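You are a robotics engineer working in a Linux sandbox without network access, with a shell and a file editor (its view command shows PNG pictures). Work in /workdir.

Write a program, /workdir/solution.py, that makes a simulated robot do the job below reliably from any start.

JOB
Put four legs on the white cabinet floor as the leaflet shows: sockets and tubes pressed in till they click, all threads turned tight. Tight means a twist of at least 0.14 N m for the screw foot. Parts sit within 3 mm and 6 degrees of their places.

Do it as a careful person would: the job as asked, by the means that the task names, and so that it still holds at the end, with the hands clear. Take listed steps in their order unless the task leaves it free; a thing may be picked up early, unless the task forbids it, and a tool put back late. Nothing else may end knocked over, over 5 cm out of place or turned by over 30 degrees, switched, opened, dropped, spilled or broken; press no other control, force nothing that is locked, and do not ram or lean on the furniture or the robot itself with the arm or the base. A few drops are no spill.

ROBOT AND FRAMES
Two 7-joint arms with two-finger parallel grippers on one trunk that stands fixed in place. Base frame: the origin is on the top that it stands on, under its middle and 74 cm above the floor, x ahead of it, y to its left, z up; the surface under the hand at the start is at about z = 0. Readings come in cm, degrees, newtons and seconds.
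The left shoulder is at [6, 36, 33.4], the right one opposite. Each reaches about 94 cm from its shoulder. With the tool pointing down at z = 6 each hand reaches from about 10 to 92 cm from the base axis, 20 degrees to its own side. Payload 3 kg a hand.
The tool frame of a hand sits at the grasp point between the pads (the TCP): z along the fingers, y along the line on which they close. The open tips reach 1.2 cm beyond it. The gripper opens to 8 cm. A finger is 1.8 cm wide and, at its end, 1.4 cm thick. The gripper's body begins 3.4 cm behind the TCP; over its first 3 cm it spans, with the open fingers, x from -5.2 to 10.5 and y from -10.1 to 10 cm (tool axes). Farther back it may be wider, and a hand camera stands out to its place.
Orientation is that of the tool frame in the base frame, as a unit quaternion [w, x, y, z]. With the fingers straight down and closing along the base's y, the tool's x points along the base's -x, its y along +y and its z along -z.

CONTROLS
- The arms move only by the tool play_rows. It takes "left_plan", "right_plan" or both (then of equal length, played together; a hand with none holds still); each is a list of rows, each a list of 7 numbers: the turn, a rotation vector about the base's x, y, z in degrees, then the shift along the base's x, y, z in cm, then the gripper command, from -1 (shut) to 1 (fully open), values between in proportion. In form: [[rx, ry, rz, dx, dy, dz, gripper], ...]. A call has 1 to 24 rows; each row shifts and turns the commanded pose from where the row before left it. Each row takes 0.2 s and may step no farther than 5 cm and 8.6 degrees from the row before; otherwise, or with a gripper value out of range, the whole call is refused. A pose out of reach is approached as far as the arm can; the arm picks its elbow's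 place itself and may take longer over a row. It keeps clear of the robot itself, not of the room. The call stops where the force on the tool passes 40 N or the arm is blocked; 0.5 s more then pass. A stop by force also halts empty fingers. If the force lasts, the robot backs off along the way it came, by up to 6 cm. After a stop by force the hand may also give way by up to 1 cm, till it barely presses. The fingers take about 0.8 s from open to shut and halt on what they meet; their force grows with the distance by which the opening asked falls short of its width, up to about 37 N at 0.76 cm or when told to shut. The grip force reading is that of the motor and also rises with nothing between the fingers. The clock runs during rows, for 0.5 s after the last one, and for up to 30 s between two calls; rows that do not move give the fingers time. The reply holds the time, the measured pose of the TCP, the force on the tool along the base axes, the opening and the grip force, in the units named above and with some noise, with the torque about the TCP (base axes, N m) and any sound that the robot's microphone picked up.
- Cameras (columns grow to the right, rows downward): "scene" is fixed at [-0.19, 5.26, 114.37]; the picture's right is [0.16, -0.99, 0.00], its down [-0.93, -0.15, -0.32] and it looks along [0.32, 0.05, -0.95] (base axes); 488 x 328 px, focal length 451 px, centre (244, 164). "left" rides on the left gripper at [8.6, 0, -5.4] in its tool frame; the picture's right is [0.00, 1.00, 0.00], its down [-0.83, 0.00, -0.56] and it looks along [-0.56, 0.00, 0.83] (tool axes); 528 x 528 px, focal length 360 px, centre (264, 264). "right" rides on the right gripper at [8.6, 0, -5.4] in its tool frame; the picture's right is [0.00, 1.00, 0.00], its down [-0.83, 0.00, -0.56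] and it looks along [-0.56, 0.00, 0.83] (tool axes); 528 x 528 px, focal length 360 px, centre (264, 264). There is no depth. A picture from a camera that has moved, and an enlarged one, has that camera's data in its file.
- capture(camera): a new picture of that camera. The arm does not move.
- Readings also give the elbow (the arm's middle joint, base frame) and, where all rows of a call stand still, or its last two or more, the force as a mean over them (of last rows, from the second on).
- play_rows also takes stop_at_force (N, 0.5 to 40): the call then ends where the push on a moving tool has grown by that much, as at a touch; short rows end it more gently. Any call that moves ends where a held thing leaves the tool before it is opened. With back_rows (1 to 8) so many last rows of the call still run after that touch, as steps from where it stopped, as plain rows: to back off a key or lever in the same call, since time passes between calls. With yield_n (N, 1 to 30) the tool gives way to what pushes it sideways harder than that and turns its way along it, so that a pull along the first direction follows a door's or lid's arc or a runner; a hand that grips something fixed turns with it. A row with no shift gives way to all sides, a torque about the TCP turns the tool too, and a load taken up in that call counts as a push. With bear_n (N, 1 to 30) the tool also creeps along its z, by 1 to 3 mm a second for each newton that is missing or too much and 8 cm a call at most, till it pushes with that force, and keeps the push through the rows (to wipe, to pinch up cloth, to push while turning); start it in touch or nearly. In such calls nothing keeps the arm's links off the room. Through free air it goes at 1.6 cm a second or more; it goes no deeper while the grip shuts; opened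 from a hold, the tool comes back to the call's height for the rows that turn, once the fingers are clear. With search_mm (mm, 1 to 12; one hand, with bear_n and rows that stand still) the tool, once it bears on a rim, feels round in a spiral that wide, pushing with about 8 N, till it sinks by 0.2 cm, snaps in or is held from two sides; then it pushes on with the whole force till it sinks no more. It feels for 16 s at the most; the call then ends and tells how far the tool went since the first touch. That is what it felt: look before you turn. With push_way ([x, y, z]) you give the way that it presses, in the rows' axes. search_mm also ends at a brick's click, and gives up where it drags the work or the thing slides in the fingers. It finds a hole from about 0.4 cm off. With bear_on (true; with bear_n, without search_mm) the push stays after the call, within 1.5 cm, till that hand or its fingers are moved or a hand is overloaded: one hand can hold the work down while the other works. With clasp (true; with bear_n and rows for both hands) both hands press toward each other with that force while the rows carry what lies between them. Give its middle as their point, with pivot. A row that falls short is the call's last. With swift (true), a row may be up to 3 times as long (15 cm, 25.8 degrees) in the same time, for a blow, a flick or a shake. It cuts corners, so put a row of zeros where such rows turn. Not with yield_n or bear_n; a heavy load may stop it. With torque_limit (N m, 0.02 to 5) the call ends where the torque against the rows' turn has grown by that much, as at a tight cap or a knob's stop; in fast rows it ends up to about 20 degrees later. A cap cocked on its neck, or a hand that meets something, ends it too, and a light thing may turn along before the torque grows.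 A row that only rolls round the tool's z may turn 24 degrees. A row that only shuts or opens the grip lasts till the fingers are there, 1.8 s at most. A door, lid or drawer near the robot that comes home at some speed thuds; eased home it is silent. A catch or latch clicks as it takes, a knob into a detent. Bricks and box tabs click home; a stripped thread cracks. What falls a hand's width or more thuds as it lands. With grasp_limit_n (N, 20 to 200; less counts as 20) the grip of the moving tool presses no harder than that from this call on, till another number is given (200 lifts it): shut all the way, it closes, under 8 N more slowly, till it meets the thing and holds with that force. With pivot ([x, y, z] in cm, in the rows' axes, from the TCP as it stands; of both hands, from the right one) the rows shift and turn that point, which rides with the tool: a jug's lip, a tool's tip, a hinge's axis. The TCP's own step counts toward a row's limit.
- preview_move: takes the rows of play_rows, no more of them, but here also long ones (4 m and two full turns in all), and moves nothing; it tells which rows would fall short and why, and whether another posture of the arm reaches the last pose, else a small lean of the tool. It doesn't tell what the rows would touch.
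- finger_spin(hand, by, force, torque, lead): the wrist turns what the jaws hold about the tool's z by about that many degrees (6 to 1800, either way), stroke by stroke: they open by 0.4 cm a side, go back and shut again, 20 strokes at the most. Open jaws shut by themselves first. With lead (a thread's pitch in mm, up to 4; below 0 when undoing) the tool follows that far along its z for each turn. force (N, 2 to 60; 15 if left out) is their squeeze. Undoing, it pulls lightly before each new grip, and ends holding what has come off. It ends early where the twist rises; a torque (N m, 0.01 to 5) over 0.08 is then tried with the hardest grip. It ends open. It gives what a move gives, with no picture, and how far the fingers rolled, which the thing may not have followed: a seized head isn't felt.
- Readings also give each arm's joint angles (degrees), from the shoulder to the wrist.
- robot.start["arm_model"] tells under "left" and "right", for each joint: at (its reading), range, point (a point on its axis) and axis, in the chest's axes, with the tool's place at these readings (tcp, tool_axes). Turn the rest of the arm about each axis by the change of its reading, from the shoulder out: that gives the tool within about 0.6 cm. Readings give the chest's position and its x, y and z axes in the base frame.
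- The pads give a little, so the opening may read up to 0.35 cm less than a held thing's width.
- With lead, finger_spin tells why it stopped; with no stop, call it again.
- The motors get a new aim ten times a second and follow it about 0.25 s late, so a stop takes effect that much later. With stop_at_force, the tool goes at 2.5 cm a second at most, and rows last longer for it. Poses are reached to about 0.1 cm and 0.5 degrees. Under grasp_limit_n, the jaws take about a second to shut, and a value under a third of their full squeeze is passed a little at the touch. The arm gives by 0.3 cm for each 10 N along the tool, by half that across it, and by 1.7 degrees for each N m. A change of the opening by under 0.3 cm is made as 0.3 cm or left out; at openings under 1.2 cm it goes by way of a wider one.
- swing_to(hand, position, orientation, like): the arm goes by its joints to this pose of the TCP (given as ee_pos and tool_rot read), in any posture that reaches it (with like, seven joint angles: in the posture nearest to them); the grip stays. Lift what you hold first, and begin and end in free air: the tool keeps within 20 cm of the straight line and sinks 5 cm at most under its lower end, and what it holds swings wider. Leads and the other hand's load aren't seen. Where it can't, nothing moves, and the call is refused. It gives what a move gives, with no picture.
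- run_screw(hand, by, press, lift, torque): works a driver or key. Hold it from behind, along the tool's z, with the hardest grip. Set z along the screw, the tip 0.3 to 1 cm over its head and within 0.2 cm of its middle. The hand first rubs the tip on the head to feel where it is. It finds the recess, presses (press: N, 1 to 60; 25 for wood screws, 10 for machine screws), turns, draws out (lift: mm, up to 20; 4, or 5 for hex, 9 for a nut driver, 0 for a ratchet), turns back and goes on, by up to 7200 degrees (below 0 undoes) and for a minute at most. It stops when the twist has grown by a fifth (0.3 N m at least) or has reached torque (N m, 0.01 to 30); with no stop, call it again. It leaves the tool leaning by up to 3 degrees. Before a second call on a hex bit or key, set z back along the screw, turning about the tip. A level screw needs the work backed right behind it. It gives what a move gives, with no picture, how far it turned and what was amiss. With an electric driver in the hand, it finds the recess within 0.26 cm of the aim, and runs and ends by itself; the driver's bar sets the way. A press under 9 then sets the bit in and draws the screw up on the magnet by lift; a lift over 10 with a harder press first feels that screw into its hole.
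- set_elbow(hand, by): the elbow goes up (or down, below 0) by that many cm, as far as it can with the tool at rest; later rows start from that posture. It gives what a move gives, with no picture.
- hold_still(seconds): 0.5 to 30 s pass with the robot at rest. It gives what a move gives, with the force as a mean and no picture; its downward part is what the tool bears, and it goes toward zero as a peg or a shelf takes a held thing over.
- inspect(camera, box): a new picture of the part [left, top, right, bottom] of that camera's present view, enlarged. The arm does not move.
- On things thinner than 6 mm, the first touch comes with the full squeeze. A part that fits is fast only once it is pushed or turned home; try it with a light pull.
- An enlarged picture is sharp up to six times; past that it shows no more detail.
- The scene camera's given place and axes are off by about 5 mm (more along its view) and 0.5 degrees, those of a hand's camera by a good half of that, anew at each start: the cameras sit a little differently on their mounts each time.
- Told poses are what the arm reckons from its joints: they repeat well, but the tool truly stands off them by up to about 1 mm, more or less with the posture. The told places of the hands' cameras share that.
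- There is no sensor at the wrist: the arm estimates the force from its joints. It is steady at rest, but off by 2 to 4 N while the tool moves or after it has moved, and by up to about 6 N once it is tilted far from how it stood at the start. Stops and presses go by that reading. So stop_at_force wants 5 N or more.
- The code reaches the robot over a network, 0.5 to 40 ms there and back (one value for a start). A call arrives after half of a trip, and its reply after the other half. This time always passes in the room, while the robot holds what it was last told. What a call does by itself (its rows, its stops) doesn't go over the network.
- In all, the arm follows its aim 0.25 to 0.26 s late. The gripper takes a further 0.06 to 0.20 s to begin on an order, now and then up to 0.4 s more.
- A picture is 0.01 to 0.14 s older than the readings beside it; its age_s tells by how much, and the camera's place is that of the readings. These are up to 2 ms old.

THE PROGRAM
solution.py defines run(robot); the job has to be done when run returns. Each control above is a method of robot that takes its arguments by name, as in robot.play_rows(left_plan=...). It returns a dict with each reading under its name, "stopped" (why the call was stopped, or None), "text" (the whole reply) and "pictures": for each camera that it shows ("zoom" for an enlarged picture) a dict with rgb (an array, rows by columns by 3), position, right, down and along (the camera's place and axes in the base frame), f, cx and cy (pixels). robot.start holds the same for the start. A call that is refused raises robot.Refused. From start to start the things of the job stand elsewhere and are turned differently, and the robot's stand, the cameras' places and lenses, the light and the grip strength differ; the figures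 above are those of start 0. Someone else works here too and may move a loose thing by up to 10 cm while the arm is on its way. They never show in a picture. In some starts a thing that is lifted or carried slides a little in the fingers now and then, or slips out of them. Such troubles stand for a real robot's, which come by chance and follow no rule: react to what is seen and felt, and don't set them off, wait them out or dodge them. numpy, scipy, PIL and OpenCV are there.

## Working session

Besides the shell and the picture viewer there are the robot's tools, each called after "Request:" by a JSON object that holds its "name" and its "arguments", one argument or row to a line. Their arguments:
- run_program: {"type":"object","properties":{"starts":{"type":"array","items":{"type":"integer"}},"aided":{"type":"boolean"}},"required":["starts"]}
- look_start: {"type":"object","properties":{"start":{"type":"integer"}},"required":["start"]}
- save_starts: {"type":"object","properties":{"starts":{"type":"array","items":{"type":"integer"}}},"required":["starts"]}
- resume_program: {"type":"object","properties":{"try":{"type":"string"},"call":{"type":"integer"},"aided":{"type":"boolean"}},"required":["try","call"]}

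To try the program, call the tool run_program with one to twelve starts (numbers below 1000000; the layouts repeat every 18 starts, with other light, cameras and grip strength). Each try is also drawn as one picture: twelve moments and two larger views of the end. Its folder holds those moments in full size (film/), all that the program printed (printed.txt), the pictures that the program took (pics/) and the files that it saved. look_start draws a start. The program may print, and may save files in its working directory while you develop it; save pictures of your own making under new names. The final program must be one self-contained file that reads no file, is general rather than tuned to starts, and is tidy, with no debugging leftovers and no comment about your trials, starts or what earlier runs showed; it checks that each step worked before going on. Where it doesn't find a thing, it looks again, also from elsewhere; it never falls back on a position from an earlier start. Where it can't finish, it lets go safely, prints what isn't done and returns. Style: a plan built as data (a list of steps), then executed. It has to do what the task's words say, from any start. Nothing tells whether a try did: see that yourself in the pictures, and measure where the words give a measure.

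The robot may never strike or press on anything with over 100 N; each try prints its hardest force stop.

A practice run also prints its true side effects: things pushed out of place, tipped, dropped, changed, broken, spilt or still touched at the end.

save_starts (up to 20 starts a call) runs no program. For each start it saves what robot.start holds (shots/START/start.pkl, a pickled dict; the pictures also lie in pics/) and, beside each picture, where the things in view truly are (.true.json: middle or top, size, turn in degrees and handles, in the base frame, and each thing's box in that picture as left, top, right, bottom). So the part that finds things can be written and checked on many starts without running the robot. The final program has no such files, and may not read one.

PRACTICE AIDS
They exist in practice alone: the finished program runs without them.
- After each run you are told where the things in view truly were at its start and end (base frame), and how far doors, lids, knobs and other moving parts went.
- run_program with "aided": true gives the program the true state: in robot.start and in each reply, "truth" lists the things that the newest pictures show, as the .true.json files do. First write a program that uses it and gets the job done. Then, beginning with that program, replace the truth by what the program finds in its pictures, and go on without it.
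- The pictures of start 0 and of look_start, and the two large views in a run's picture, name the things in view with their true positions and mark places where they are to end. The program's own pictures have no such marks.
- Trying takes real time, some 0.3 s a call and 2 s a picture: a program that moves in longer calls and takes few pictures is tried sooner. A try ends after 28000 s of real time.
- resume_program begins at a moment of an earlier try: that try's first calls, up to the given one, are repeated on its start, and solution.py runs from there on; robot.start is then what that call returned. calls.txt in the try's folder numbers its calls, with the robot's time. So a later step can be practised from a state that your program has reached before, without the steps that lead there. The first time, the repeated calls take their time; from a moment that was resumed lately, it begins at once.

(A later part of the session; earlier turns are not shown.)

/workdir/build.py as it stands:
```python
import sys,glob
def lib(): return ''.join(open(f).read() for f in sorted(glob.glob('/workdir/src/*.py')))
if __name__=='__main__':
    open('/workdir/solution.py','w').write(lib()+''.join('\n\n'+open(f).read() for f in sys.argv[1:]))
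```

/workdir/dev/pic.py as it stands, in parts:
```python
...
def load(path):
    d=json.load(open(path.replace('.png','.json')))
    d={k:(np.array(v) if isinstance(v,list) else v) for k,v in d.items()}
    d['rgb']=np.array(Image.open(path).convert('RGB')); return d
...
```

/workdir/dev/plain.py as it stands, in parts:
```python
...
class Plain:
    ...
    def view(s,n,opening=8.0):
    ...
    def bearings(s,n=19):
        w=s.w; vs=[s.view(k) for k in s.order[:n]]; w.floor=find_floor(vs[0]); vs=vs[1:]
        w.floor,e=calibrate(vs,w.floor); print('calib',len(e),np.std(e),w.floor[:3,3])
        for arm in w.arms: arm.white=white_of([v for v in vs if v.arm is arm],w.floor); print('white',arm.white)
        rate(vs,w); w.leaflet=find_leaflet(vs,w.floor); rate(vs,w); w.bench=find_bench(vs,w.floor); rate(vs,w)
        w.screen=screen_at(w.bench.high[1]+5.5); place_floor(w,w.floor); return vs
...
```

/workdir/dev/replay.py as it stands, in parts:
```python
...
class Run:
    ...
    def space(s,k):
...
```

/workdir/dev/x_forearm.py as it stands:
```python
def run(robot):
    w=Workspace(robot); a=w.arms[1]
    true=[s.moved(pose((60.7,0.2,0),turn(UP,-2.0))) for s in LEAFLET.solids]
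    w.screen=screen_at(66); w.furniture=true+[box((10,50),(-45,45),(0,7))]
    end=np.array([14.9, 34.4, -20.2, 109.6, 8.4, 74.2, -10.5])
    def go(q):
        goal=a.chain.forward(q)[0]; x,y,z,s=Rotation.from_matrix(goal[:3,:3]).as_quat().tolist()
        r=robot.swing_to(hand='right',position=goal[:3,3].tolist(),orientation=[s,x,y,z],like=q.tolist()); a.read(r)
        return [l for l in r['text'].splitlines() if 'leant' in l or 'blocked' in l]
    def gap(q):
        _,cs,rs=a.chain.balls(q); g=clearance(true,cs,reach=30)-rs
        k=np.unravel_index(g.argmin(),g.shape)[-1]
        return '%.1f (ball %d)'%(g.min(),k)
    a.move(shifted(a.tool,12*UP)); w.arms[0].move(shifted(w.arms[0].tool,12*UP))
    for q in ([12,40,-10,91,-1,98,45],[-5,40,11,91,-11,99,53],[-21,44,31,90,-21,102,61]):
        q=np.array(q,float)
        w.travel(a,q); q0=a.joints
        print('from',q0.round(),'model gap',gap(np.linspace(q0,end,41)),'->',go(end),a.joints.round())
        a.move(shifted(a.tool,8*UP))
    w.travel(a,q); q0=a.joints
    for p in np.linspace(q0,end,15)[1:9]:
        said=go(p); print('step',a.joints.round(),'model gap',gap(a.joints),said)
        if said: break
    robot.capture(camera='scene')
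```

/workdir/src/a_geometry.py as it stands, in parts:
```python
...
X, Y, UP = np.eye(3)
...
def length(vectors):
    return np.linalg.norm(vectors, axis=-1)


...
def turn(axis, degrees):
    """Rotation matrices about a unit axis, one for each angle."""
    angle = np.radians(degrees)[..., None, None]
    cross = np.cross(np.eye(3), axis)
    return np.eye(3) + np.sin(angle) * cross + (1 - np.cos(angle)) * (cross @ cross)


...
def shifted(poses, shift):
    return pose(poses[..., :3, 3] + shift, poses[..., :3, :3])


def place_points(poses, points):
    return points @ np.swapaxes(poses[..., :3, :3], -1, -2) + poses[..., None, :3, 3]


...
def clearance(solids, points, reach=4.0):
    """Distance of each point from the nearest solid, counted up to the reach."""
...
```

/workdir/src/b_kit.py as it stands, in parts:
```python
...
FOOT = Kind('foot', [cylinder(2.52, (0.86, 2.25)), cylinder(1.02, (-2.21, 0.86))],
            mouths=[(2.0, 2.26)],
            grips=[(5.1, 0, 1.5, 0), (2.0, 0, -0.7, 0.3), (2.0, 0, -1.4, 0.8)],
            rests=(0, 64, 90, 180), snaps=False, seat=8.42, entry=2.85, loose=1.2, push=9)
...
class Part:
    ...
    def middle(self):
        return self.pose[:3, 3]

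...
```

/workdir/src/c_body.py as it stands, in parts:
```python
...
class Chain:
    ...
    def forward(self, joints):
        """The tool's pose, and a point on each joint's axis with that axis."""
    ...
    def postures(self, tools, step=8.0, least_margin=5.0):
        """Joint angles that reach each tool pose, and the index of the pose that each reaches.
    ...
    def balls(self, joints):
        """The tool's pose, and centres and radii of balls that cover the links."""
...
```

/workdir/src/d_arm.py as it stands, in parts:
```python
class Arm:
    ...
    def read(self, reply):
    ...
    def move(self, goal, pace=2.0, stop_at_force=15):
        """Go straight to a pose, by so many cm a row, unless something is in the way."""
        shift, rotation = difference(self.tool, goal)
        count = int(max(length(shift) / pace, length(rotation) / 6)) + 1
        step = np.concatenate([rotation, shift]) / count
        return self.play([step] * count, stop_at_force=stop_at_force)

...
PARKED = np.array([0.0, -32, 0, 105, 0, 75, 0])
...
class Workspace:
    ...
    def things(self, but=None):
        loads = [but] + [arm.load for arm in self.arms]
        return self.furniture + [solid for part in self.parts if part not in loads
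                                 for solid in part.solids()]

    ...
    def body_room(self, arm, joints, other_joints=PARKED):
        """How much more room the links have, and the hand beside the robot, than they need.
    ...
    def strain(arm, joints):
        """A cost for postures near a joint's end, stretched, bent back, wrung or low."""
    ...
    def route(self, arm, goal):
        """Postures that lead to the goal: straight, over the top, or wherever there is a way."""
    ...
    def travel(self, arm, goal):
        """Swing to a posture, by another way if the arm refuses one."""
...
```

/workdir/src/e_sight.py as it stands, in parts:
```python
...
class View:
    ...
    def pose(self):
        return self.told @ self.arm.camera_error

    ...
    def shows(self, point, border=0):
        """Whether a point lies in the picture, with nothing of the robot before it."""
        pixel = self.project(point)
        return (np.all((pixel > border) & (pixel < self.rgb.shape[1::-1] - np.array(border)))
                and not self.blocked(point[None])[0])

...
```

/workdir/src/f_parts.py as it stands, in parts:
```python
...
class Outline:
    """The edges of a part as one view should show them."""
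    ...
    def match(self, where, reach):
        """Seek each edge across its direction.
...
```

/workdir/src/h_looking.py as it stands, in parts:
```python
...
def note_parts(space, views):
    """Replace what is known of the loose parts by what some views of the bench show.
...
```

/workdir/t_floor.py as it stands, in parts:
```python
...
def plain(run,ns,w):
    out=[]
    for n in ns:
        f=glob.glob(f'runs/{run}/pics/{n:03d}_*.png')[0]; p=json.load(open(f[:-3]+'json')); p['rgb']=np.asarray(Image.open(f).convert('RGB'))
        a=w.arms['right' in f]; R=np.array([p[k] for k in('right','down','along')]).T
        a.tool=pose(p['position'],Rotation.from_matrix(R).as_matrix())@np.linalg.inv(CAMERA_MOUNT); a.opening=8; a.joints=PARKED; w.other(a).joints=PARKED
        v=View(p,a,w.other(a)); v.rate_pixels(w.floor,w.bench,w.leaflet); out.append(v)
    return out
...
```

```bash
cd /workdir && cat > t_290c.py <<'E'
exec(open('dev/plain.py').read())
r=Plain('069_start290',290); w=r.w
vs=r.bearings(); note_parts(w,vs)
a=w.arms[1]; end=np.array([14.9, 34.4, -20.2, 109.6, 8.4, 74.2, -10.5])
w.parts=[p for p in w.parts if p.kind is FOOT and p.middle[1]<-35]
q=PARKED.copy()
for k in (768,771):
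    r.view(k); tool=a.tool.copy(); a.joints=q; w.arms[0].joints=PARKED.copy()
    js,_=a.chain.postures(tool[None],step=16.0); away=np.abs(js-q); room=w.body_room(a,js)
    tot=w.strain(a,js)+(away.max(1)+away.mean(1))/250+np.maximum(0,2-room)/1.5
    for i in np.argsort(tot)[:4]: print(k,js[i].round(),'%.2f room %.1f'%(tot[i],room[i]))
    q=js[np.argmin(np.where(room>0,tot,99))]
a.joints=q; a.tool=a.chain.forward(q)[0]; a.opening=0.0
print([x.round() for x in w.route(a,end)])
line=np.linspace(q,end,21); _,cs,rs=a.chain.balls(line); g=clearance(w.leaflet,cs,reach=30)-rs; print(g.min(1).round(1),g.argmin(1))
E
OMP_NUM_THREADS=1 python t_290c.py; cat t_glare2.py; ls -d runs/*/trace.pkl | sed 's/runs.//;s/.trace.pkl//' | tr '\n' ' '
```

```text
calib 170 0.3304800879912022 [28.69  2.07  3.3 ]
white [179. 172. 157.]
white [184. 182. 172.]
768 [ -7.   7. -10. 135.  22.  62. -11.] 0.23 room 2.5
768 [ 55.  26. -74. 132.  43.  73. -27.] 0.46 room 2.5
768 [-86.  19.  69. 135.   1.  58.   5.] 0.49 room 2.5
768 [-96.  37.  79. 135. -19.  61.  21.] 0.57 room 2.5
771 [ 28.  44. -29.  91.   9.  99.  37.] 0.32 room 2.1
771 [ -5.  40.  11.  91. -11.  99.  53.] 0.39 room 2.5
771 [-33.  53.  49.  89. -31. 107.  69.] 0.59 room 2.5
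771 [ 49.  60. -60.  89.  29. 105.  21.] 1.33 room 0.9
[array([ 15.,  34., -20., 110.,   8.,  74., -10.])]
[3.1 3.  2.9 2.8 2.8 2.8 2.8 2.8 2.9 3.  3.1 3.3 3.4 3.6 3.8 4.  4.2 4.4 4.7 4.9 5.2] [28 28 28 28 28 28 28 28 28 28 28 28 28 28 28 28 28 28 28 28 28]
"""t_glare2.py runs|0|1 variants.. : first surveys against the truth"""
import re
exec(open('dev/replay.py').read())
import inspect, textwrap
NEW=View.rate_pixels; SRC=open('src_bak052/e_sight.py').read(); i=SRC.index('    def rate_pixels'); j=SRC.index('    def blue_at'); OWN=textwrap.dedent(SRC[i:j])
def variant(a,b,c,gain,sig):
    s=OWN.replace("    rating = ((np.interp(light, [0.2, 0.55, 0.85, 1.1], [0.2, 0.11, 0, -0.04]) - warmth)",
f"""    lv = (self.spots(floor[2, 3], 1) - floor[:3, 3]) @ floor[:3, :2]
    bleached = (light > 1.1) & (np.abs(lv) < BOARD.high[:2]).all(2) & ~(np.abs(lv) < FLOOR.half[:2]).all(2)
    k = int({sig} * self.focal / self.eye[2]) * 2 + 1
    glare = np.minimum(1, {gain} * cv2.blur(bleached.astype(np.float32), (k, k)))
    warmth = warmth - glare * np.interp(light, [0.2, 0.55, 0.85, 1.2], [{a}, {b}, {c}, 0])
    rating = ((np.interp(light, [0.2, 0.55, 0.85, 1.1], [0.2, 0.11, 0, -0.04]) - warmth)""")
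    assert s!=OWN
    return s
def use(var):
    if var=='new': View.rate_pixels=NEW; return
    d={}; exec(OWN if var=='own' else variant(*map(float,var.split(','))),globals(),d); View.rate_pixels=d['rate_pixels']
G=pickle.load(open('glare.pkl','rb'))
if __name__=='__main__':
  runs=[n for n in sorted(G,key=G.get,reverse=True) if G[n]>0.01]
  runs=runs[int(sys.argv[1])::2] if sys.argv[1] in '01' else sys.argv[1].split(',')
  for name in runs:
    r=Run(name); n=next(k for k,v in enumerate(r.views) if v['state']['parts']); w=r.space(n); print(name)
    for var in sys.argv[2:]:
        use(var); vs=[r.view(k,w)[1] for k in range(1,n)]; ts=truths(vs)
        t0=time.time(); xs,ys,_=np.transpose([w.bench.low,w.bench.high]); ps=find_parts(vs,xs,ys,w.furniture)
        ok=lambda p,t:p.kind.name in t['name'] and np.linalg.norm(p.middle-t['centre'])<1.2 and abs(tilt_of(p.pose)-t['tilt'])<20
        miss=[(t['name'][-4:],t['centre'],t['tilt']) for t in ts if not any(ok(p,t) for p in ps)]
        false=[(p.kind.name,p.middle.round(1).tolist(),round(tilt_of(p.pose)),round(float(p.quality),2)) for p in ps if not any(ok(p,t) for t in ts)]
        print('   %-24s %d %.0fs q %s %s %s'%(var,len(ps),time.time()-t0,np.sort([p.quality for p in ps if any(ok(p,t) for t in ts)])[:5],miss and 'MISS %s'%miss or '',false and 'FALSE %s'%false or ''),flush=True)
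021_start0 021_start3 021_start4 024_start0 024_start1 024_start2 024_start3 024_start5 024_start6 024_start7 024_start9 027_start10 027_start11 027_start12 027_start13 027_start14 027_start15 027_start16 027_start17 027_start2 027_start4 027_start8 028_start2 029_start13 030_start11 031_start109 031_start110 031_start114 031_start115 031_start117 031_start119 031_start120 031_start121 031_start122 031_start123 031_start125 032_start126 032_start128 032_start129 032_start130 032_start131 032_start134 032_start135 032_start136 032_start137 032_start138 032_start142 038_start149 038_start154 038_start156 038_start158 038_start159 038_start160 038_start161 038_start162 038_start163 038_start164 038_start169 038_start173 039_start154 039_start165 039_start166 039_start168 039_start170 039_start171 039_start175 039_start176 039_start180 039_start185 039_start187 040_start158 040_start170 040_start181 040_start182 040_start184 040_start186 040_start189 040_start190 040_start191 040_start192 040_start193 040_start195 041_start230 041_start231 041_start232 041_start233 041_start234 041_start235 041_start236 041_start237 041_start238 041_start239 041_start240 041_start241 043_start242 043_start244 043_start245 043_start248 048_start242 049_start242 050_start230 050_start231 050_start233 050_start235 050_start238 050_start240 051_start254 051_start255 051_start256 051_start257 051_start258 051_start259 051_start260 051_start261 051_start262 051_start263 051_start264 051_start265 053_start274 053_start275 060_start305 060_start312 060_start323 060_start324 060_start331 060_start346 060_start350 060_start354 060_start359 060_start373 060_start376 060_start397 061_start263 061_start376 062_start376 068_start122 068_start164 068_start191 068_start236 068_start263 068_start281 068_start317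 068_start335 
```

```bash
cd /workdir && python - <<'E'
s=open('dev/x_forearm.py').read()
i=s.index("    for q in ([12"); 
s=s[:i]+'''    for q in ([28,44,-29,91,9,99,37],[40,51,-46,90,18,101,29],[49,60,-60,89,29,105,21],[-33,53,49,89,-31,107,69]):
        q=np.array(q,float)
        w.travel(a,q); q0=a.joints
        g=gap(np.linspace(q0,end,41))
        if float(g.split()[0])>1.2: print('from',q0.round(),'model gap',g,'->',go(end),a.joints.round())
        else:
            for p in np.linspace(q0,end,25)[1:12]:
                said=go(p); print('step',a.joints.round(),'model gap',gap(a.joints),said)
                if said: break
            go(q0)
        a.move(shifted(a.tool,8*UP))
'''
open('dev/x_forearm.py','w').write(s)
E
python build.py dev/x_forearm.py
```

```text
(no output)
```

Request:
{"name": "run_program", "arguments": {
  "starts": [290],
  "aided": true
}}

```text
start 290: the program ran to its end; ended at 45 s after 21 calls; force stops 0; side effects: none; picture: runs/073_start290/film.png
truly, at the start (base frame, cm): leg socket middle [23.0, 26.5, 3.8], turned -90.0 degrees; leg socket middle [25.6, 44.5, 3.6], turned -88.0 degrees; leg socket middle [24.9, -44.0, 2.0], turned -74.0 degrees; leg socket middle [26.3, -30.7, 3.8], turned 33.0 degrees; leg tube middle [34.9, 30.7, 3.2], turned -144.0 degrees; leg tube middle [16.7, 49.4, 1.7], turned 49.0 degrees; leg tube middle [2.1, -22.6, 1.7], turned -162.0 degrees; leg tube middle [37.8, -30.7, 3.2], turned 157.0 degrees; screw foot middle [41.7, 26.5, 3.8], turned -90.0 degrees; screw foot middle [46.0, 34.0, 3.8], turned -25.0 degrees; screw foot middle [41.7, -22.5, 3.8], turned -90.0 degrees; screw foot middle [49.4, -40.1, 1.9], turned 55.0 degrees; leg leaflet middle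 [60.7, 0.2, 13.3], turned -92.0 degrees; cabinet floor middle [28.7, 2.0, 2.4], turned -90.0 degrees; leg kit board middle [30.5, 2.0, 1.8], turned -90.0 degrees
truly, at the end (base frame, cm): leg socket middle [23.0, 26.5, 3.8], turned -90.0 degrees; leg socket middle [25.6, 44.5, 3.6], turned -88.0 degrees; leg socket middle [24.9, -44.0, 2.0], turned -74.0 degrees; leg socket middle [26.3, -30.7, 3.8], turned 33.0 degrees; leg tube middle [34.9, 30.7, 3.2], turned -144.0 degrees; leg tube middle [16.7, 49.4, 1.7], turned 49.0 degrees; leg tube middle [2.1, -22.6, 1.7], turned -162.0 degrees; leg tube middle [37.8, -30.7, 3.2], turned 157.0 degrees; screw foot middle [41.7, 26.5, 3.8], turned -90.0 degrees; screw foot middle [46.0, 34.0, 3.8], turned -25.0 degrees; screw foot middle [41.7, -22.5, 3.8], turned -90.0 degrees; screw foot middle [49.4, -40.1, 1.9], turned 55.0 degrees; leg leaflet middle [59.3, -0.1, 13.3], turned -97.0 degrees
from [ 27.  43. -28.  91.   8.  99.  38.] model gap 2.7 (ball 28) -> ['the right forearm leant on something, up to 47 N', 'stopped (right hand): the arm was blocked (forearm on something outside); the commanded pose is now the measured one'] [ 21.  39. -24.  98.   8.  89.  19.]
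from [ 38.  50. -44.  90.  16. 101.  30.] model gap 2.3 (ball 25) -> [] [ 14.  34. -19. 110.   8.  74. -10.]
from [ 48.  58. -57.  89.  27. 104.  23.] model gap 1.6 (ball 25) -> ['the right forearm leant on something, up to 10 N'] [ 14.  34. -19. 110.   8.  74. -10.]
step [-28.  50.  42.  90. -27. 104.  64.] model gap 4.6 (ball 28) []
step [-26.  49.  39.  91. -25. 103.  60.] model gap 3.8 (ball 28) []
step [-24.  48.  36.  92. -23. 101.  57.] model gap 2.8 (ball 28) []
step [-22.  48.  34.  93. -22. 100.  54.] model gap 2.0 (ball 28) []
step [-21.  47.  31.  94. -21.  99.  51.] model gap 1.3 (ball 28) ['the right forearm leant on something, up to 11 N']
```

```bash
cd /workdir && cp solution_069.py solution.py
```

```text
(no output)
```

```bash
cd /workdir && cat > t_290d.py <<'E'
exec(open('dev/plain.py').read())
r=Plain('069_start290',290); w=r.w; a=w.arms[1]; ch=a.chain
end=np.array([14.9, 34.4, -20.2, 109.6, 8.4, 74.2, -10.5])
def rel(q,leaf=(60.7,0.2,-2.0)):
    P=pose((leaf[0],leaf[1],0),turn(UP,leaf[2])); corner=place_points(P,np.array([[0,-21,26.5]]))[0]
    tool,points,axes=ch.forward(q); wrist=points[5]; forearm=axes[4]*ch.axes[4,2]; plate=-ch.side*axes[5]*ch.axes[5,1]
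    F=np.array([forearm,plate,np.cross(forearm,plate)])
    return F@(corner-wrist),F@P[:3,1],wrist,F@UP
print('axes',ch.axes.tolist(),w.arms[0].chain.axes.tolist())
for name,q0 in (('HIT 47N',[27,43,-28,91,8,99,38]),('free',[12,40,-10,91,-1,98,45]),('free',[-5,40,12,91,-11,99,53]),('free',[-19,43,28,90,-19,102,60])):
    print(name)
    for q in np.linspace(q0,end,9)[:7]:
        c,ridge,wrist,up=rel(q); print('   corner (forearm, plate, across)',c.round(1),'ridge dir',ridge.round(2),'wrist',wrist.round(1))
print('stopped at',rel(np.array([21.,39,-24,98,8,89,19])))
print('last step', rel(np.array([-21.,47,31,94,-21,99,51]),(59.3,-0.1,-7)), rel(np.array([-22.,48,34,93,-22,100,54]),(59.3,-0.1,-7)))
E
OMP_NUM_THREADS=1 python t_290d.py
```

```text
axes [[0.0, 0.0, 1.0], [0.0, 1.0, -0.0], [0.0, 0.0, 1.0], [0.0, 1.0, -0.0], [0.0, -0.0, 1.0], [-0.0, 1.0, 0.0], [0.0, -0.0, 1.0]] [[0.0, 0.0, -1.0], [0.0, 1.0, -0.0], [0.0, -0.0, -1.0], [0.0, 1.0, 0.0], [-0.0, -0.0, -1.0], [0.0, 1.0, -0.0], [-0.0, 0.0, -1.0]]
HIT 47N
   corner (forearm, plate, across) [-1.9 10.4 -8.3] ridge dir [-0.1   0.98  0.2 ] wrist [ 66.7 -29.7  33.9]
   corner (forearm, plate, across) [-1.7 11.4 -7.6] ridge dir [-0.11  0.98  0.17] wrist [ 66.  -31.1  33.4]
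   corner (forearm, plate, across) [-1.5 12.3 -6.9] ridge dir [-0.12  0.98  0.14] wrist [ 65.3 -32.3  32.9]
   corner (forearm, plate, across) [-1.3 13.3 -6.3] ridge dir [-0.13  0.98  0.11] wrist [ 64.5 -33.5  32.4]
   corner (forearm, plate, across) [-1.1 14.2 -5.6] ridge dir [-0.14  0.99  0.08] wrist [ 63.7 -34.7  31.9]
   corner (forearm, plate, across) [-0.9 15.2 -5. ] ridge dir [-0.15  0.99  0.05] wrist [ 62.8 -35.7  31.5]
   corner (forearm, plate, across) [-0.7 16.1 -4.4] ridge dir [-0.15  0.99  0.03] wrist [ 61.9 -36.7  31. ]
free
   corner (forearm, plate, across) [-0.7 12.  -8.3] ridge dir [0.01 0.98 0.17] wrist [ 66.8 -31.4  33.8]
   corner (forearm, plate, across) [-0.5 12.5 -7.6] ridge dir [-0.01  0.99  0.15] wrist [ 66.1 -32.2  33.3]
   corner (forearm, plate, across) [-0.4 13.2 -6.9] ridge dir [-0.03  0.99  0.13] wrist [ 65.4 -33.1  32.8]
   corner (forearm, plate, across) [-0.2 13.8 -6.2] ridge dir [-0.05  0.99  0.11] wrist [ 64.6 -34.   32.3]
   corner (forearm, plate, across) [-0.2 14.5 -5.5] ridge dir [-0.07  0.99  0.09] wrist [ 63.7 -34.9  31.8]
   corner (forearm, plate, across) [-0.1 15.3 -4.9] ridge dir [-0.1   0.99  0.06] wrist [ 62.8 -35.8  31.4]
   corner (forearm, plate, across) [-0.1 16.1 -4.3] ridge dir [-0.12  0.99  0.03] wrist [ 61.9 -36.7  31. ]
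free
   corner (forearm, plate, across) [ 1.2 12.  -8.6] ridge dir [0.17 0.97 0.16] wrist [ 66.8 -31.5  34. ]
   corner (forearm, plate, across) [ 1.  12.3 -7.4] ridge dir [0.13 0.98 0.15] wrist [ 66.1 -32.1  33. ]
   corner (forearm, plate, across) [ 0.9 12.7 -6.4] ridge dir [0.09 0.99 0.14] wrist [ 65.3 -32.8  32.1]
   corner (forearm, plate, across) [ 0.7 13.3 -5.5] ridge dir [0.05 0.99 0.12] wrist [ 64.5 -33.5  31.4]
   corner (forearm, plate, across) [ 0.6 14.  -4.7] ridge dir [0.01 1.   0.1 ] wrist [ 63.7 -34.4  30.9]
   corner (forearm, plate, across) [ 0.4 14.8 -4.1] ridge dir [-0.03  1.    0.07] wrist [ 62.8 -35.3  30.5]
   corner (forearm, plate, across) [ 0.2 15.7 -3.6] ridge dir [-0.07  1.    0.04] wrist [ 61.9 -36.4  30.3]
free
   corner (forearm, plate, across) [ 2.3 14.  -9.4] ridge dir [0.26 0.96 0.12] wrist [ 67.3 -33.9  34.4]
   corner (forearm, plate, across) [ 1.8 13.7 -7.6] ridge dir [0.22 0.97 0.13] wrist [ 66.5 -33.8  32.7]
   corner (forearm, plate, across) [ 1.3 13.7 -6. ] ridge dir [0.17 0.98 0.13] wrist [ 65.6 -33.9  31.3]
   corner (forearm, plate, across) [ 0.8 13.9 -4.8] ridge dir [0.12 0.99 0.12] wrist [ 64.7 -34.2  30.3]
   corner (forearm, plate, across) [ 0.4 14.4 -3.9] ridge dir [0.07 0.99 0.1 ] wrist [ 63.8 -34.8  29.7]
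   corner (forearm, plate, across) [ 0.1 15.  -3.3] ridge dir [0.01 1.   0.08] wrist [ 62.9 -35.6  29.4]
   corner (forearm, plate, across) [-0.1 15.8 -2.9] ridge dir [-0.05  1.    0.05] wrist [ 61.9 -36.5  29.4]
stopped at (array([-1.07, 13.9 , -6.83]), array([-0.13,  0.99,  0.09]), array([ 64.56, -34.17,  32.87]), array([-0.68, -0.16,  0.72]))
last step (array([-0.88, 13.62, -6.79]), array([0.37, 0.91, 0.19]), array([ 65.77, -32.93,  29.18]), array([-0.67,  0.12,  0.73])) (array([-0.76, 12.7 , -7.5 ]), array([0.41, 0.9 , 0.18]), array([ 66.09, -31.91,  29.73]), array([-0.65,  0.15,  0.75]))
```

View /workdir/runs/073_start290/film.png

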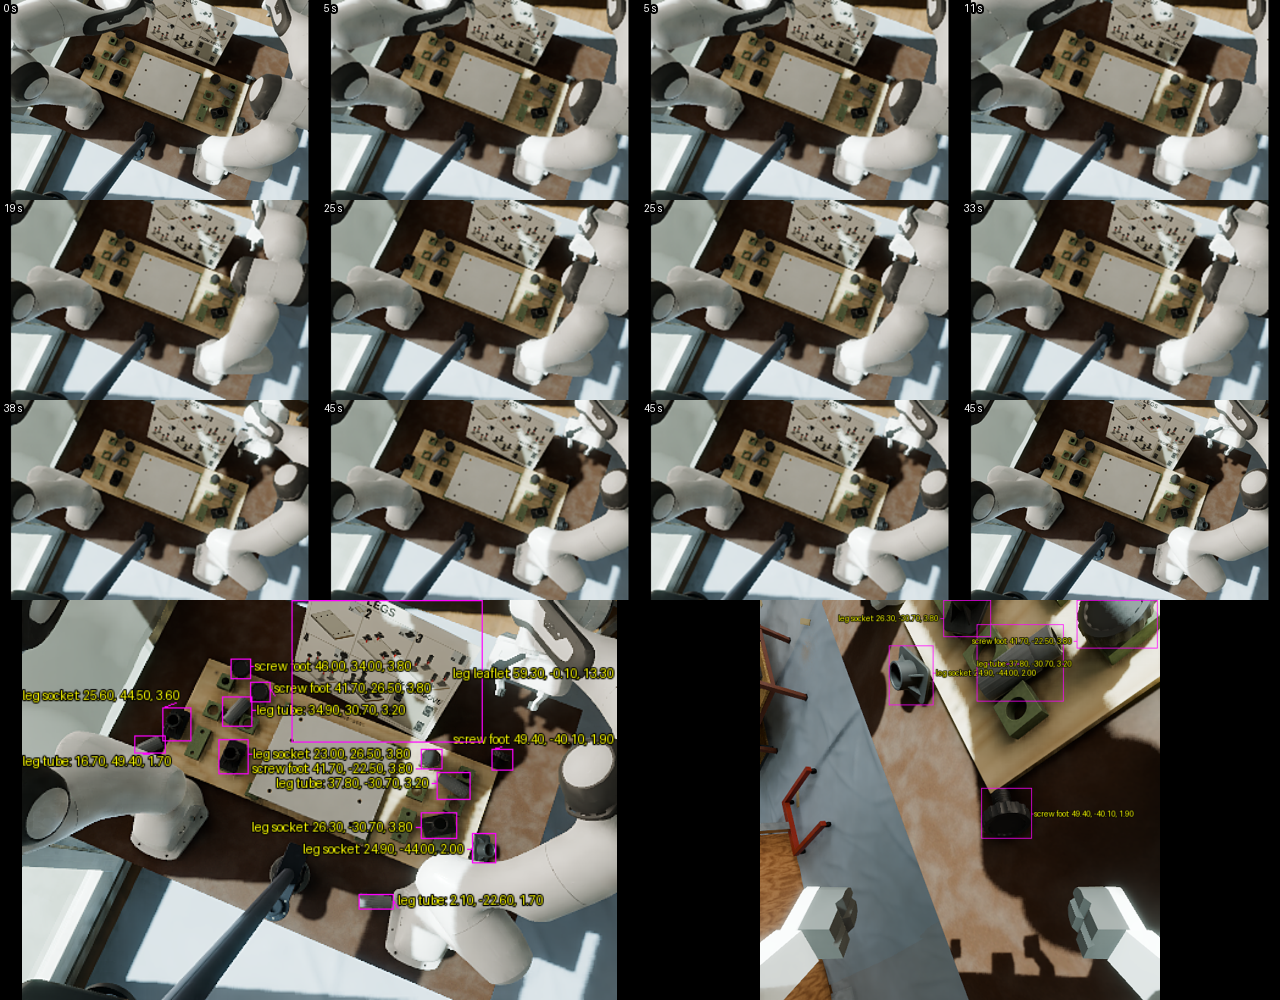

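```bash
cd /workdir && cat > t_bias.py <<'E'
exec(open('dev/replay.py').read())
names=sorted({p.split('_')[-1].split('/')[0]:p.split('/')[1] for p in sorted(glob.glob('runs/0[3-6]*/trace.pkl'))}.values())
for name in names[int(sys.argv[1])::6]:
    try:
        r=Run(name); n=next(k for k,v in enumerate(r.views) if v['state']['parts']); w=r.space(n)
    except Exception as e: print(name,'skip'); continue
    vs=[r.view(k,w)[1] for k in range(1,min(n,19))]
    close=[k for k,v in enumerate(r.views) if v['by']=='views_round'][:12]
    out={}
    for p in w.parts:
        for v in sorted((v for v in vs if v.shows(p.middle)),key=lambda v:length(v.eye-p.middle))[:4]:
            o=Outline(p,v,w.things(but=p))
            if len(o.points)<10: continue
            _,plain,off,parting=o.match(p.pose,0.4); m=o.outer&(plain>0.5)
            for tag,mm in (('part',m&(parting>0.5)),('none',m&(parting<0.2))):
                out.setdefault((v.arm.name[0],p.kind.name[0],tag),[]).extend(off[mm]*o.scale)
    print(name,'minq %.2f'%min(p.quality for p in w.parts),' '.join('%s%s:%5.2f/%5.2f'%(a,k,np.median(out.get((a,k,'part')) or [np.nan]),np.median(out.get((a,k,'none')) or [np.nan])) for a in 'lr' for k in 'stf'),flush=True)
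E
(OMP_NUM_THREADS=1 python t_bias.py 0 > /tmp/b0.txt 2>&1 & OMP_NUM_THREADS=1 python t_bias.py 3 > /tmp/b1.txt 2>&1; wait); cat /tmp/b0.txt /tmp/b1.txt
```

```text
030_start11 minq 0.42 ls:  nan/  nan lt:  nan/  nan lf:  nan/  nan rs:  nan/  nan rt:  nan/  nan rf:  nan/  nan
Traceback (most recent call last):
  File "/workdir/t_bias.py", line 7, in <module>
    vs=[r.view(k,w)[1] for k in range(1,min(n,19))]
        ~~~~~~^^^^^
  File "<string>", line 16, in view
IndexError: list index out of range
Traceback (most recent call last):
  File "/workdir/t_bias.py", line 7, in <module>
    vs=[r.view(k,w)[1] for k in range(1,min(n,19))]
        ~~~~~~^^^^^
  File "<string>", line 16, in view
IndexError: list index out of range
```

```bash
cd /workdir && for d in $(ls -d runs/*/trace.pkl | sed 's/.trace.pkl//'); do echo -n "$(basename $d):$(ls $d/pics 2>/dev/null | grep -c png) "; done; echo; python -c "
import pickle; G=pickle.load(open('glare.pkl','rb')); print(len(G), list(G)[:5])"
```

```text
021_start0:0 021_start3:0 021_start4:0 024_start0:0 024_start1:0 024_start2:0 024_start3:0 024_start5:0 024_start6:0 024_start7:0 024_start9:0 027_start10:0 027_start11:0 027_start12:0 027_start13:0 027_start14:0 027_start15:0 027_start16:0 027_start17:0 027_start2:0 027_start4:0 027_start8:0 028_start2:0 029_start13:0 030_start11:0 031_start109:0 031_start110:0 031_start114:0 031_start115:0 031_start117:0 031_start119:0 031_start120:0 031_start121:0 031_start122:0 031_start123:0 031_start125:0 032_start126:0 032_start128:0 032_start129:0 032_start130:0 032_start131:0 032_start134:0 032_start135:0 032_start136:0 032_start137:0 032_start138:0 032_start142:0 038_start149:0 038_start154:0 038_start156:0 038_start158:0 038_start159:0 038_start160:0 038_start161:0 038_start162:0 038_start163:0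 038_start164:0 038_start169:0 038_start173:0 039_start154:0 039_start165:0 039_start166:0 039_start168:0 039_start170:0 039_start171:0 039_start175:0 039_start176:0 039_start180:0 039_start185:0 039_start187:0 040_start158:0 040_start170:0 040_start181:0 040_start182:0 040_start184:0 040_start186:0 040_start189:0 040_start190:0 040_start191:0 040_start192:0 040_start193:0 040_start195:0 041_start230:148 041_start231:120 041_start232:116 041_start233:120 041_start234:114 041_start235:118 041_start236:147 041_start237:110 041_start238:117 041_start239:123 041_start240:118 041_start241:147 043_start242:144 043_start244:133 043_start245:165 043_start248:148 048_start242:112 049_start242:339 050_start230:298 050_start231:214 050_start233:265 050_start235:250 050_start238:254 050_start240:159 051_start254:137 051_start255:110 051_start256:117 051_start257:141 051_start258:120 051_start259:114 051_start260:112 051_start261:119 051_start262:123 051_start263:230 051_start264:123 051_start265:118 053_start274:227 053_start275:120 060_start305:147 060_start312:160 060_start323:120 060_start324:155 060_start331:135 060_start346:142 060_start350:116 060_start354:127 060_start359:140 060_start373:120 060_start376:156 060_start397:116 061_start263:203 061_start376:114 062_start376:1 068_start122:117 068_start164:163 068_start191:231 068_start236:165 068_start263:189 068_start281:162 068_start317:165 068_start335:207 
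36 ['041_start230', '041_start231', '041_start232', '041_start233', '041_start234']
```

```bash
cd /workdir && sed -i "s#glob.glob('runs/0\[3-6\]\*/trace.pkl'))#[p for p in glob.glob('runs/0[4-6]*/trace.pkl') if p[5:8] not in('040','062')])#" t_bias.py && sed -i 's/::6\]/::2]/' t_bias.py && (OMP_NUM_THREADS=1 python t_bias.py 0 > /tmp/b0.txt 2>&1 & OMP_NUM_THREADS=1 python t_bias.py 1 > /tmp/b1.txt 2>&1; wait); cat /tmp/b0.txt /tmp/b1.txt; for d in runs/*; do n=$(ls $d/pics 2>/dev/null | grep -c png); if [ $n -gt 20 ] && [ ! -f $d/trace.pkl ]; then echo -n "$(basename $d) "; fi; done
```

```text
041_start232 minq 0.65 ls:-0.09/  nan lt: 0.25/ 0.21 lf:-0.40/-0.18 rs: 0.00/ 0.31 rt: 0.07/ 0.11 rf:-0.42/  nan
041_start237 minq 0.67 ls:-0.22/ 0.01 lt:-0.20/ 0.22 lf:-0.33/-0.17 rs:-0.09/ 0.18 rt: 0.13/ 0.14 rf:-0.40/-0.81
041_start241 minq 0.47 ls: 0.37/ 1.05 lt: 0.44/ 1.30 lf:-0.19/ 0.11 rs: 0.25/ 0.88 rt: 0.26/ 0.60 rf: 0.16/-0.28
043_start245 minq 0.41 ls:-0.55/-0.50 lt:-0.15/-1.32 lf:-0.50/-0.61 rs:-0.08/-0.00 rt: 0.25/-0.45 rf:-0.69/-0.17
049_start242 minq 0.64 ls:  nan/  nan lt:  nan/  nan lf:  nan/  nan rs:  nan/  nan rt:  nan/  nan rf:  nan/  nan
050_start231 minq 0.43 ls: 0.22/ 0.40 lt: 0.31/ 0.19 lf: 0.23/ 0.10 rs: 0.05/ 1.01 rt: 0.35/ 0.55 rf:-0.05/ 0.04
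050_start235 minq 0.61 ls:-0.15/  nan lt: 0.39/ 0.14 lf:-0.02/ 0.32 rs: 0.01/ 0.00 rt: 0.16/ 0.60 rf: 0.15/ 1.50
050_start240 minq 0.64 ls:-0.25/-0.77 lt: 0.25/ 1.19 lf:-0.15/-0.50 rs: 0.08/ 0.31 rt: 0.19/ 1.19 rf:-0.17/-0.04
051_start255 minq 0.71 ls:-0.36/-0.03 lt:-0.01/-0.07 lf:-0.08/-0.21 rs:-0.24/ 1.33 rt: 0.15/-0.16 rf:-0.57/-0.60
051_start257 minq 0.31 ls:-0.53/-0.04 lt:-0.30/-0.75 lf:-0.56/-0.72 rs:-0.12/-0.60 rt:-0.38/-0.12 rf:-0.76/ 0.03
051_start259 minq 0.47 ls:-0.14/-0.62 lt:-0.09/ 2.27 lf:-0.60/-0.99 rs: 0.02/ 1.34 rt: 0.05/ 0.70 rf:-0.12/ 0.20
051_start261 minq 0.31 ls:-0.71/  nan lt:-0.07/ 0.22 lf:-0.98/ 0.57 rs:-0.29/-0.67 rt: 0.05/ 0.38 rf:-0.78/-0.58
051_start264 minq 0.70 ls:-0.21/ 0.81 lt: 0.27/-0.29 lf:-0.29/-0.09 rs:-0.11/ 0.45 rt: 0.41/-0.54 rf:-0.29/-0.14
053_start274 minq 0.37 ls:-0.53/-0.62 lt: 0.28/ 0.17 lf:-0.39/-0.46 rs:-0.10/-0.12 rt:-0.07/ 0.16 rf:-0.89/-0.07
060_start305 minq 0.57 ls:-0.39/  nan lt:-0.18/-0.30 lf:-0.43/  nan rs:-0.22/ 0.57 rt:-0.05/-0.12 rf:-0.34/ 0.33
060_start323 minq 0.58 ls:-0.36/-0.48 lt:-0.07/-0.67 lf:-0.51/  nan rs:-0.01/-0.41 rt:-0.03/ 0.94 rf:-0.33/-1.10
060_start331 minq 0.40 ls:-0.71/-1.35 lt:-0.08/ 0.03 lf:-0.92/ 0.02 rs:-0.27/  nan rt: 0.01/ 0.52 rf:-0.61/-0.24
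060_start350 minq 0.45 ls:-0.30/ 0.91 lt: 0.17/ 0.11 lf:-0.77/ 0.20 rs:-0.06/-1.66 rt: 0.20/ 0.49 rf:-0.19/-1.04
060_start359 minq 0.74 ls:-0.29/-0.57 lt: 0.13/ 0.59 lf:-0.19/  nan rs:-0.27/ 0.07 rt: 0.20/-0.77 rf:-0.02/ 0.05
060_start397 minq 0.63 ls:-0.36/-0.08 lt:-0.13/ 0.56 lf:-0.41/ 0.15 rs: 0.19/-0.41 rt: 0.03/-0.04 rf:-0.33/  nan
068_start122 minq 0.44 ls:-0.46/-0.00 lt:-0.15/ 0.05 lf:-0.95/-0.24 rs:-0.34/-0.79 rt: 0.10/-0.01 rf:-0.19/ 0.39
068_start191 minq 0.55 ls:-0.20/ 1.14 lt:-0.11/-0.74 lf:-0.35/-0.47 rs:-0.35/ 0.33 rt: 0.65/ 0.58 rf:-0.67/-0.05
068_start263 minq 0.45 ls:-0.60/-0.37 lt:-0.18/-0.09 lf:-0.54/-0.72 rs:-0.40/ 0.12 rt: 0.27/ 0.30 rf:-0.81/ 0.64
068_start317 minq 0.39 ls:-0.36/ 0.48 lt: 0.03/-0.49 lf:-0.44/-0.75 rs:-0.42/-0.39 rt: 0.58/ 0.02 rf:-0.92/-0.47
041_start234 minq 0.58 ls:-0.39/ 0.11 lt: 0.02/ 0.59 lf:-0.59/-0.24 rs: 0.28/-0.02 rt: 0.39/ 0.55 rf:-0.68/ 1.07
041_start239 minq 0.65 ls:-0.32/-0.70 lt:-0.30/-1.10 lf:-0.54/-0.55 rs:-0.21/ 0.08 rt: 0.13/-1.03 rf:-0.53/-0.81
043_start244 minq 0.65 ls:-0.16/-0.07 lt: 0.06/ 0.99 lf:-0.49/-0.11 rs:-0.07/ 0.67 rt: 0.25/ 0.81 rf:-0.18/ 0.34
043_start248 minq 0.52 ls:-0.34/ 0.17 lt:-0.23/ 0.34 lf:-0.80/-0.65 rs: 0.25/ 0.17 rt: 0.24/ 0.32 rf: 0.02/ 0.31
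050_start230 minq 0.58 ls:-0.06/ 0.19 lt: 0.00/ 0.61 lf:-0.37/ 0.20 rs: 0.10/ 0.61 rt: 0.34/ 0.43 rf: 0.05/ 0.60
050_start233 minq 0.70 ls:-0.12/ 0.33 lt:-0.35/-0.65 lf:-0.37/  nan rs:-0.26/ 0.15 rt: 0.11/ 0.58 rf:-0.24/-1.18
050_start238 minq 0.52 ls: 0.08/ 0.46 lt: 0.78/ 0.01 lf: 0.12/-1.19 rs: 0.14/ 0.55 rt: 0.11/  nan rf:-0.14/-0.12
051_start254 minq 0.46 ls:-0.06/ 0.42 lt: 0.13/-0.07 lf:-0.44/ 0.01 rs:-0.19/ 0.10 rt: 0.14/ 0.01 rf:-0.31/ 0.25
051_start256 minq 0.63 ls:-0.31/-0.61 lt: 0.11/-0.63 lf:-0.42/-0.32 rs:-0.13/-0.56 rt:-0.14/ 0.79 rf:-0.56/-0.31
051_start258 minq 0.58 ls:-0.37/-0.27 lt: 0.27/ 0.81 lf:-0.18/-0.00 rs: 0.27/ 0.03 rt: 0.54/ 0.86 rf:-0.44/-0.47
051_start260 minq 0.66 ls: 0.06/-0.33 lt: 0.08/-0.43 lf:-0.36/ 0.47 rs:-0.09/ 1.10 rt: 0.08/-0.04 rf:-0.29/-1.23
051_start262 minq 0.62 ls:-0.13/  nan lt:-0.11/ 0.19 lf:-0.52/-0.47 rs:-0.01/-1.47 rt: 0.34/ 1.40 rf:-0.22/  nan
051_start265 minq 0.44 ls:-0.38/  nan lt: 0.29/ 0.36 lf:-0.37/-0.96 rs:-0.30/-0.14 rt: 0.23/ 0.27 rf:-0.74/ 0.79
053_start275 minq 0.71 ls:-0.17/  nan lt:-0.04/-0.11 lf:-0.30/  nan rs:-0.03/-0.14 rt: 0.03/ 0.13 rf:-0.28/  nan
060_start312 minq 0.60 ls:-0.33/  nan lt:-0.17/ 0.51 lf:-0.37/-1.44 rs:-0.18/ 0.30 rt: 0.05/-0.01 rf:-0.66/-0.98
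060_start324 minq 0.47 ls:-0.39/-0.23 lt:-0.50/-0.03 lf:-0.64/-0.41 rs:-0.10/-0.85 rt: 0.14/-0.10 rf:-0.84/-1.17
060_start346 minq 0.56 ls: 0.24/-0.13 lt: 0.53/ 0.46 lf: 0.22/ 0.97 rs: 0.10/ 0.82 rt: 0.31/ 0.29 rf:-0.07/-1.96
060_start354 minq 0.52 ls:-0.53/-0.11 lt: 0.11/ 0.35 lf:-0.36/-0.11 rs:-0.21/-0.20 rt: 0.31/-0.67 rf:-0.47/-0.44
060_start373 minq 0.53 ls:-0.37/  nan lt: 0.20/ 0.86 lf:-0.03/ 0.05 rs:-0.04/ 0.54 rt: 0.12/ 0.29 rf:-0.30/  nan
061_start376 minq 0.64 ls:-0.26/  nan lt: 0.20/-0.15 lf:-0.52/-0.50 rs:-0.11/ 0.12 rt: 0.02/-0.11 rf:-0.35/-0.81
068_start164 minq 0.37 ls: 0.14/ 0.37 lt: 0.04/-0.22 lf:-0.21/ 1.09 rs: 0.17/-0.44 rt: 0.50/ 0.55 rf: 0.13/ 0.01
068_start236 minq 0.67 ls:-0.10/ 0.67 lt: 0.19/ 0.02 lf:-0.42/-0.07 rs:-0.24/-0.11 rt: 0.35/ 0.13 rf:-0.37/ 0.30
068_start281 minq 0.69 ls:-0.31/ 0.48 lt:-0.10/-0.57 lf:-0.33/-0.31 rs:-0.26/ 0.05 rt: 0.48/ 0.25 rf:-0.60/-0.48
068_start335 minq 0.65 ls:-0.26/-0.85 lt: 0.09/-0.09 lf:-0.29/ 0.14 rs:-0.34/-1.00 rt: 0.47/-0.36 rf:-0.66/-0.43
042_start242 042_start243 042_start244 042_start245 042_start246 042_start247 042_start248 042_start249 042_start250 042_start251 042_start252 042_start253 052_start266 052_start267 052_start268 052_start269 052_start270 052_start271 052_start272 052_start273 052_start274 052_start275 052_start276 052_start277 063_start278 063_start279 063_start280 063_start281 063_start282 063_start283 063_start284 063_start285 063_start286 063_start287 063_start288 063_start289 069_start290 069_start291 069_start292 069_start293 069_start294 069_start295 069_start296 069_start297 069_start298 069_start299 069_start408 069_start409 
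```

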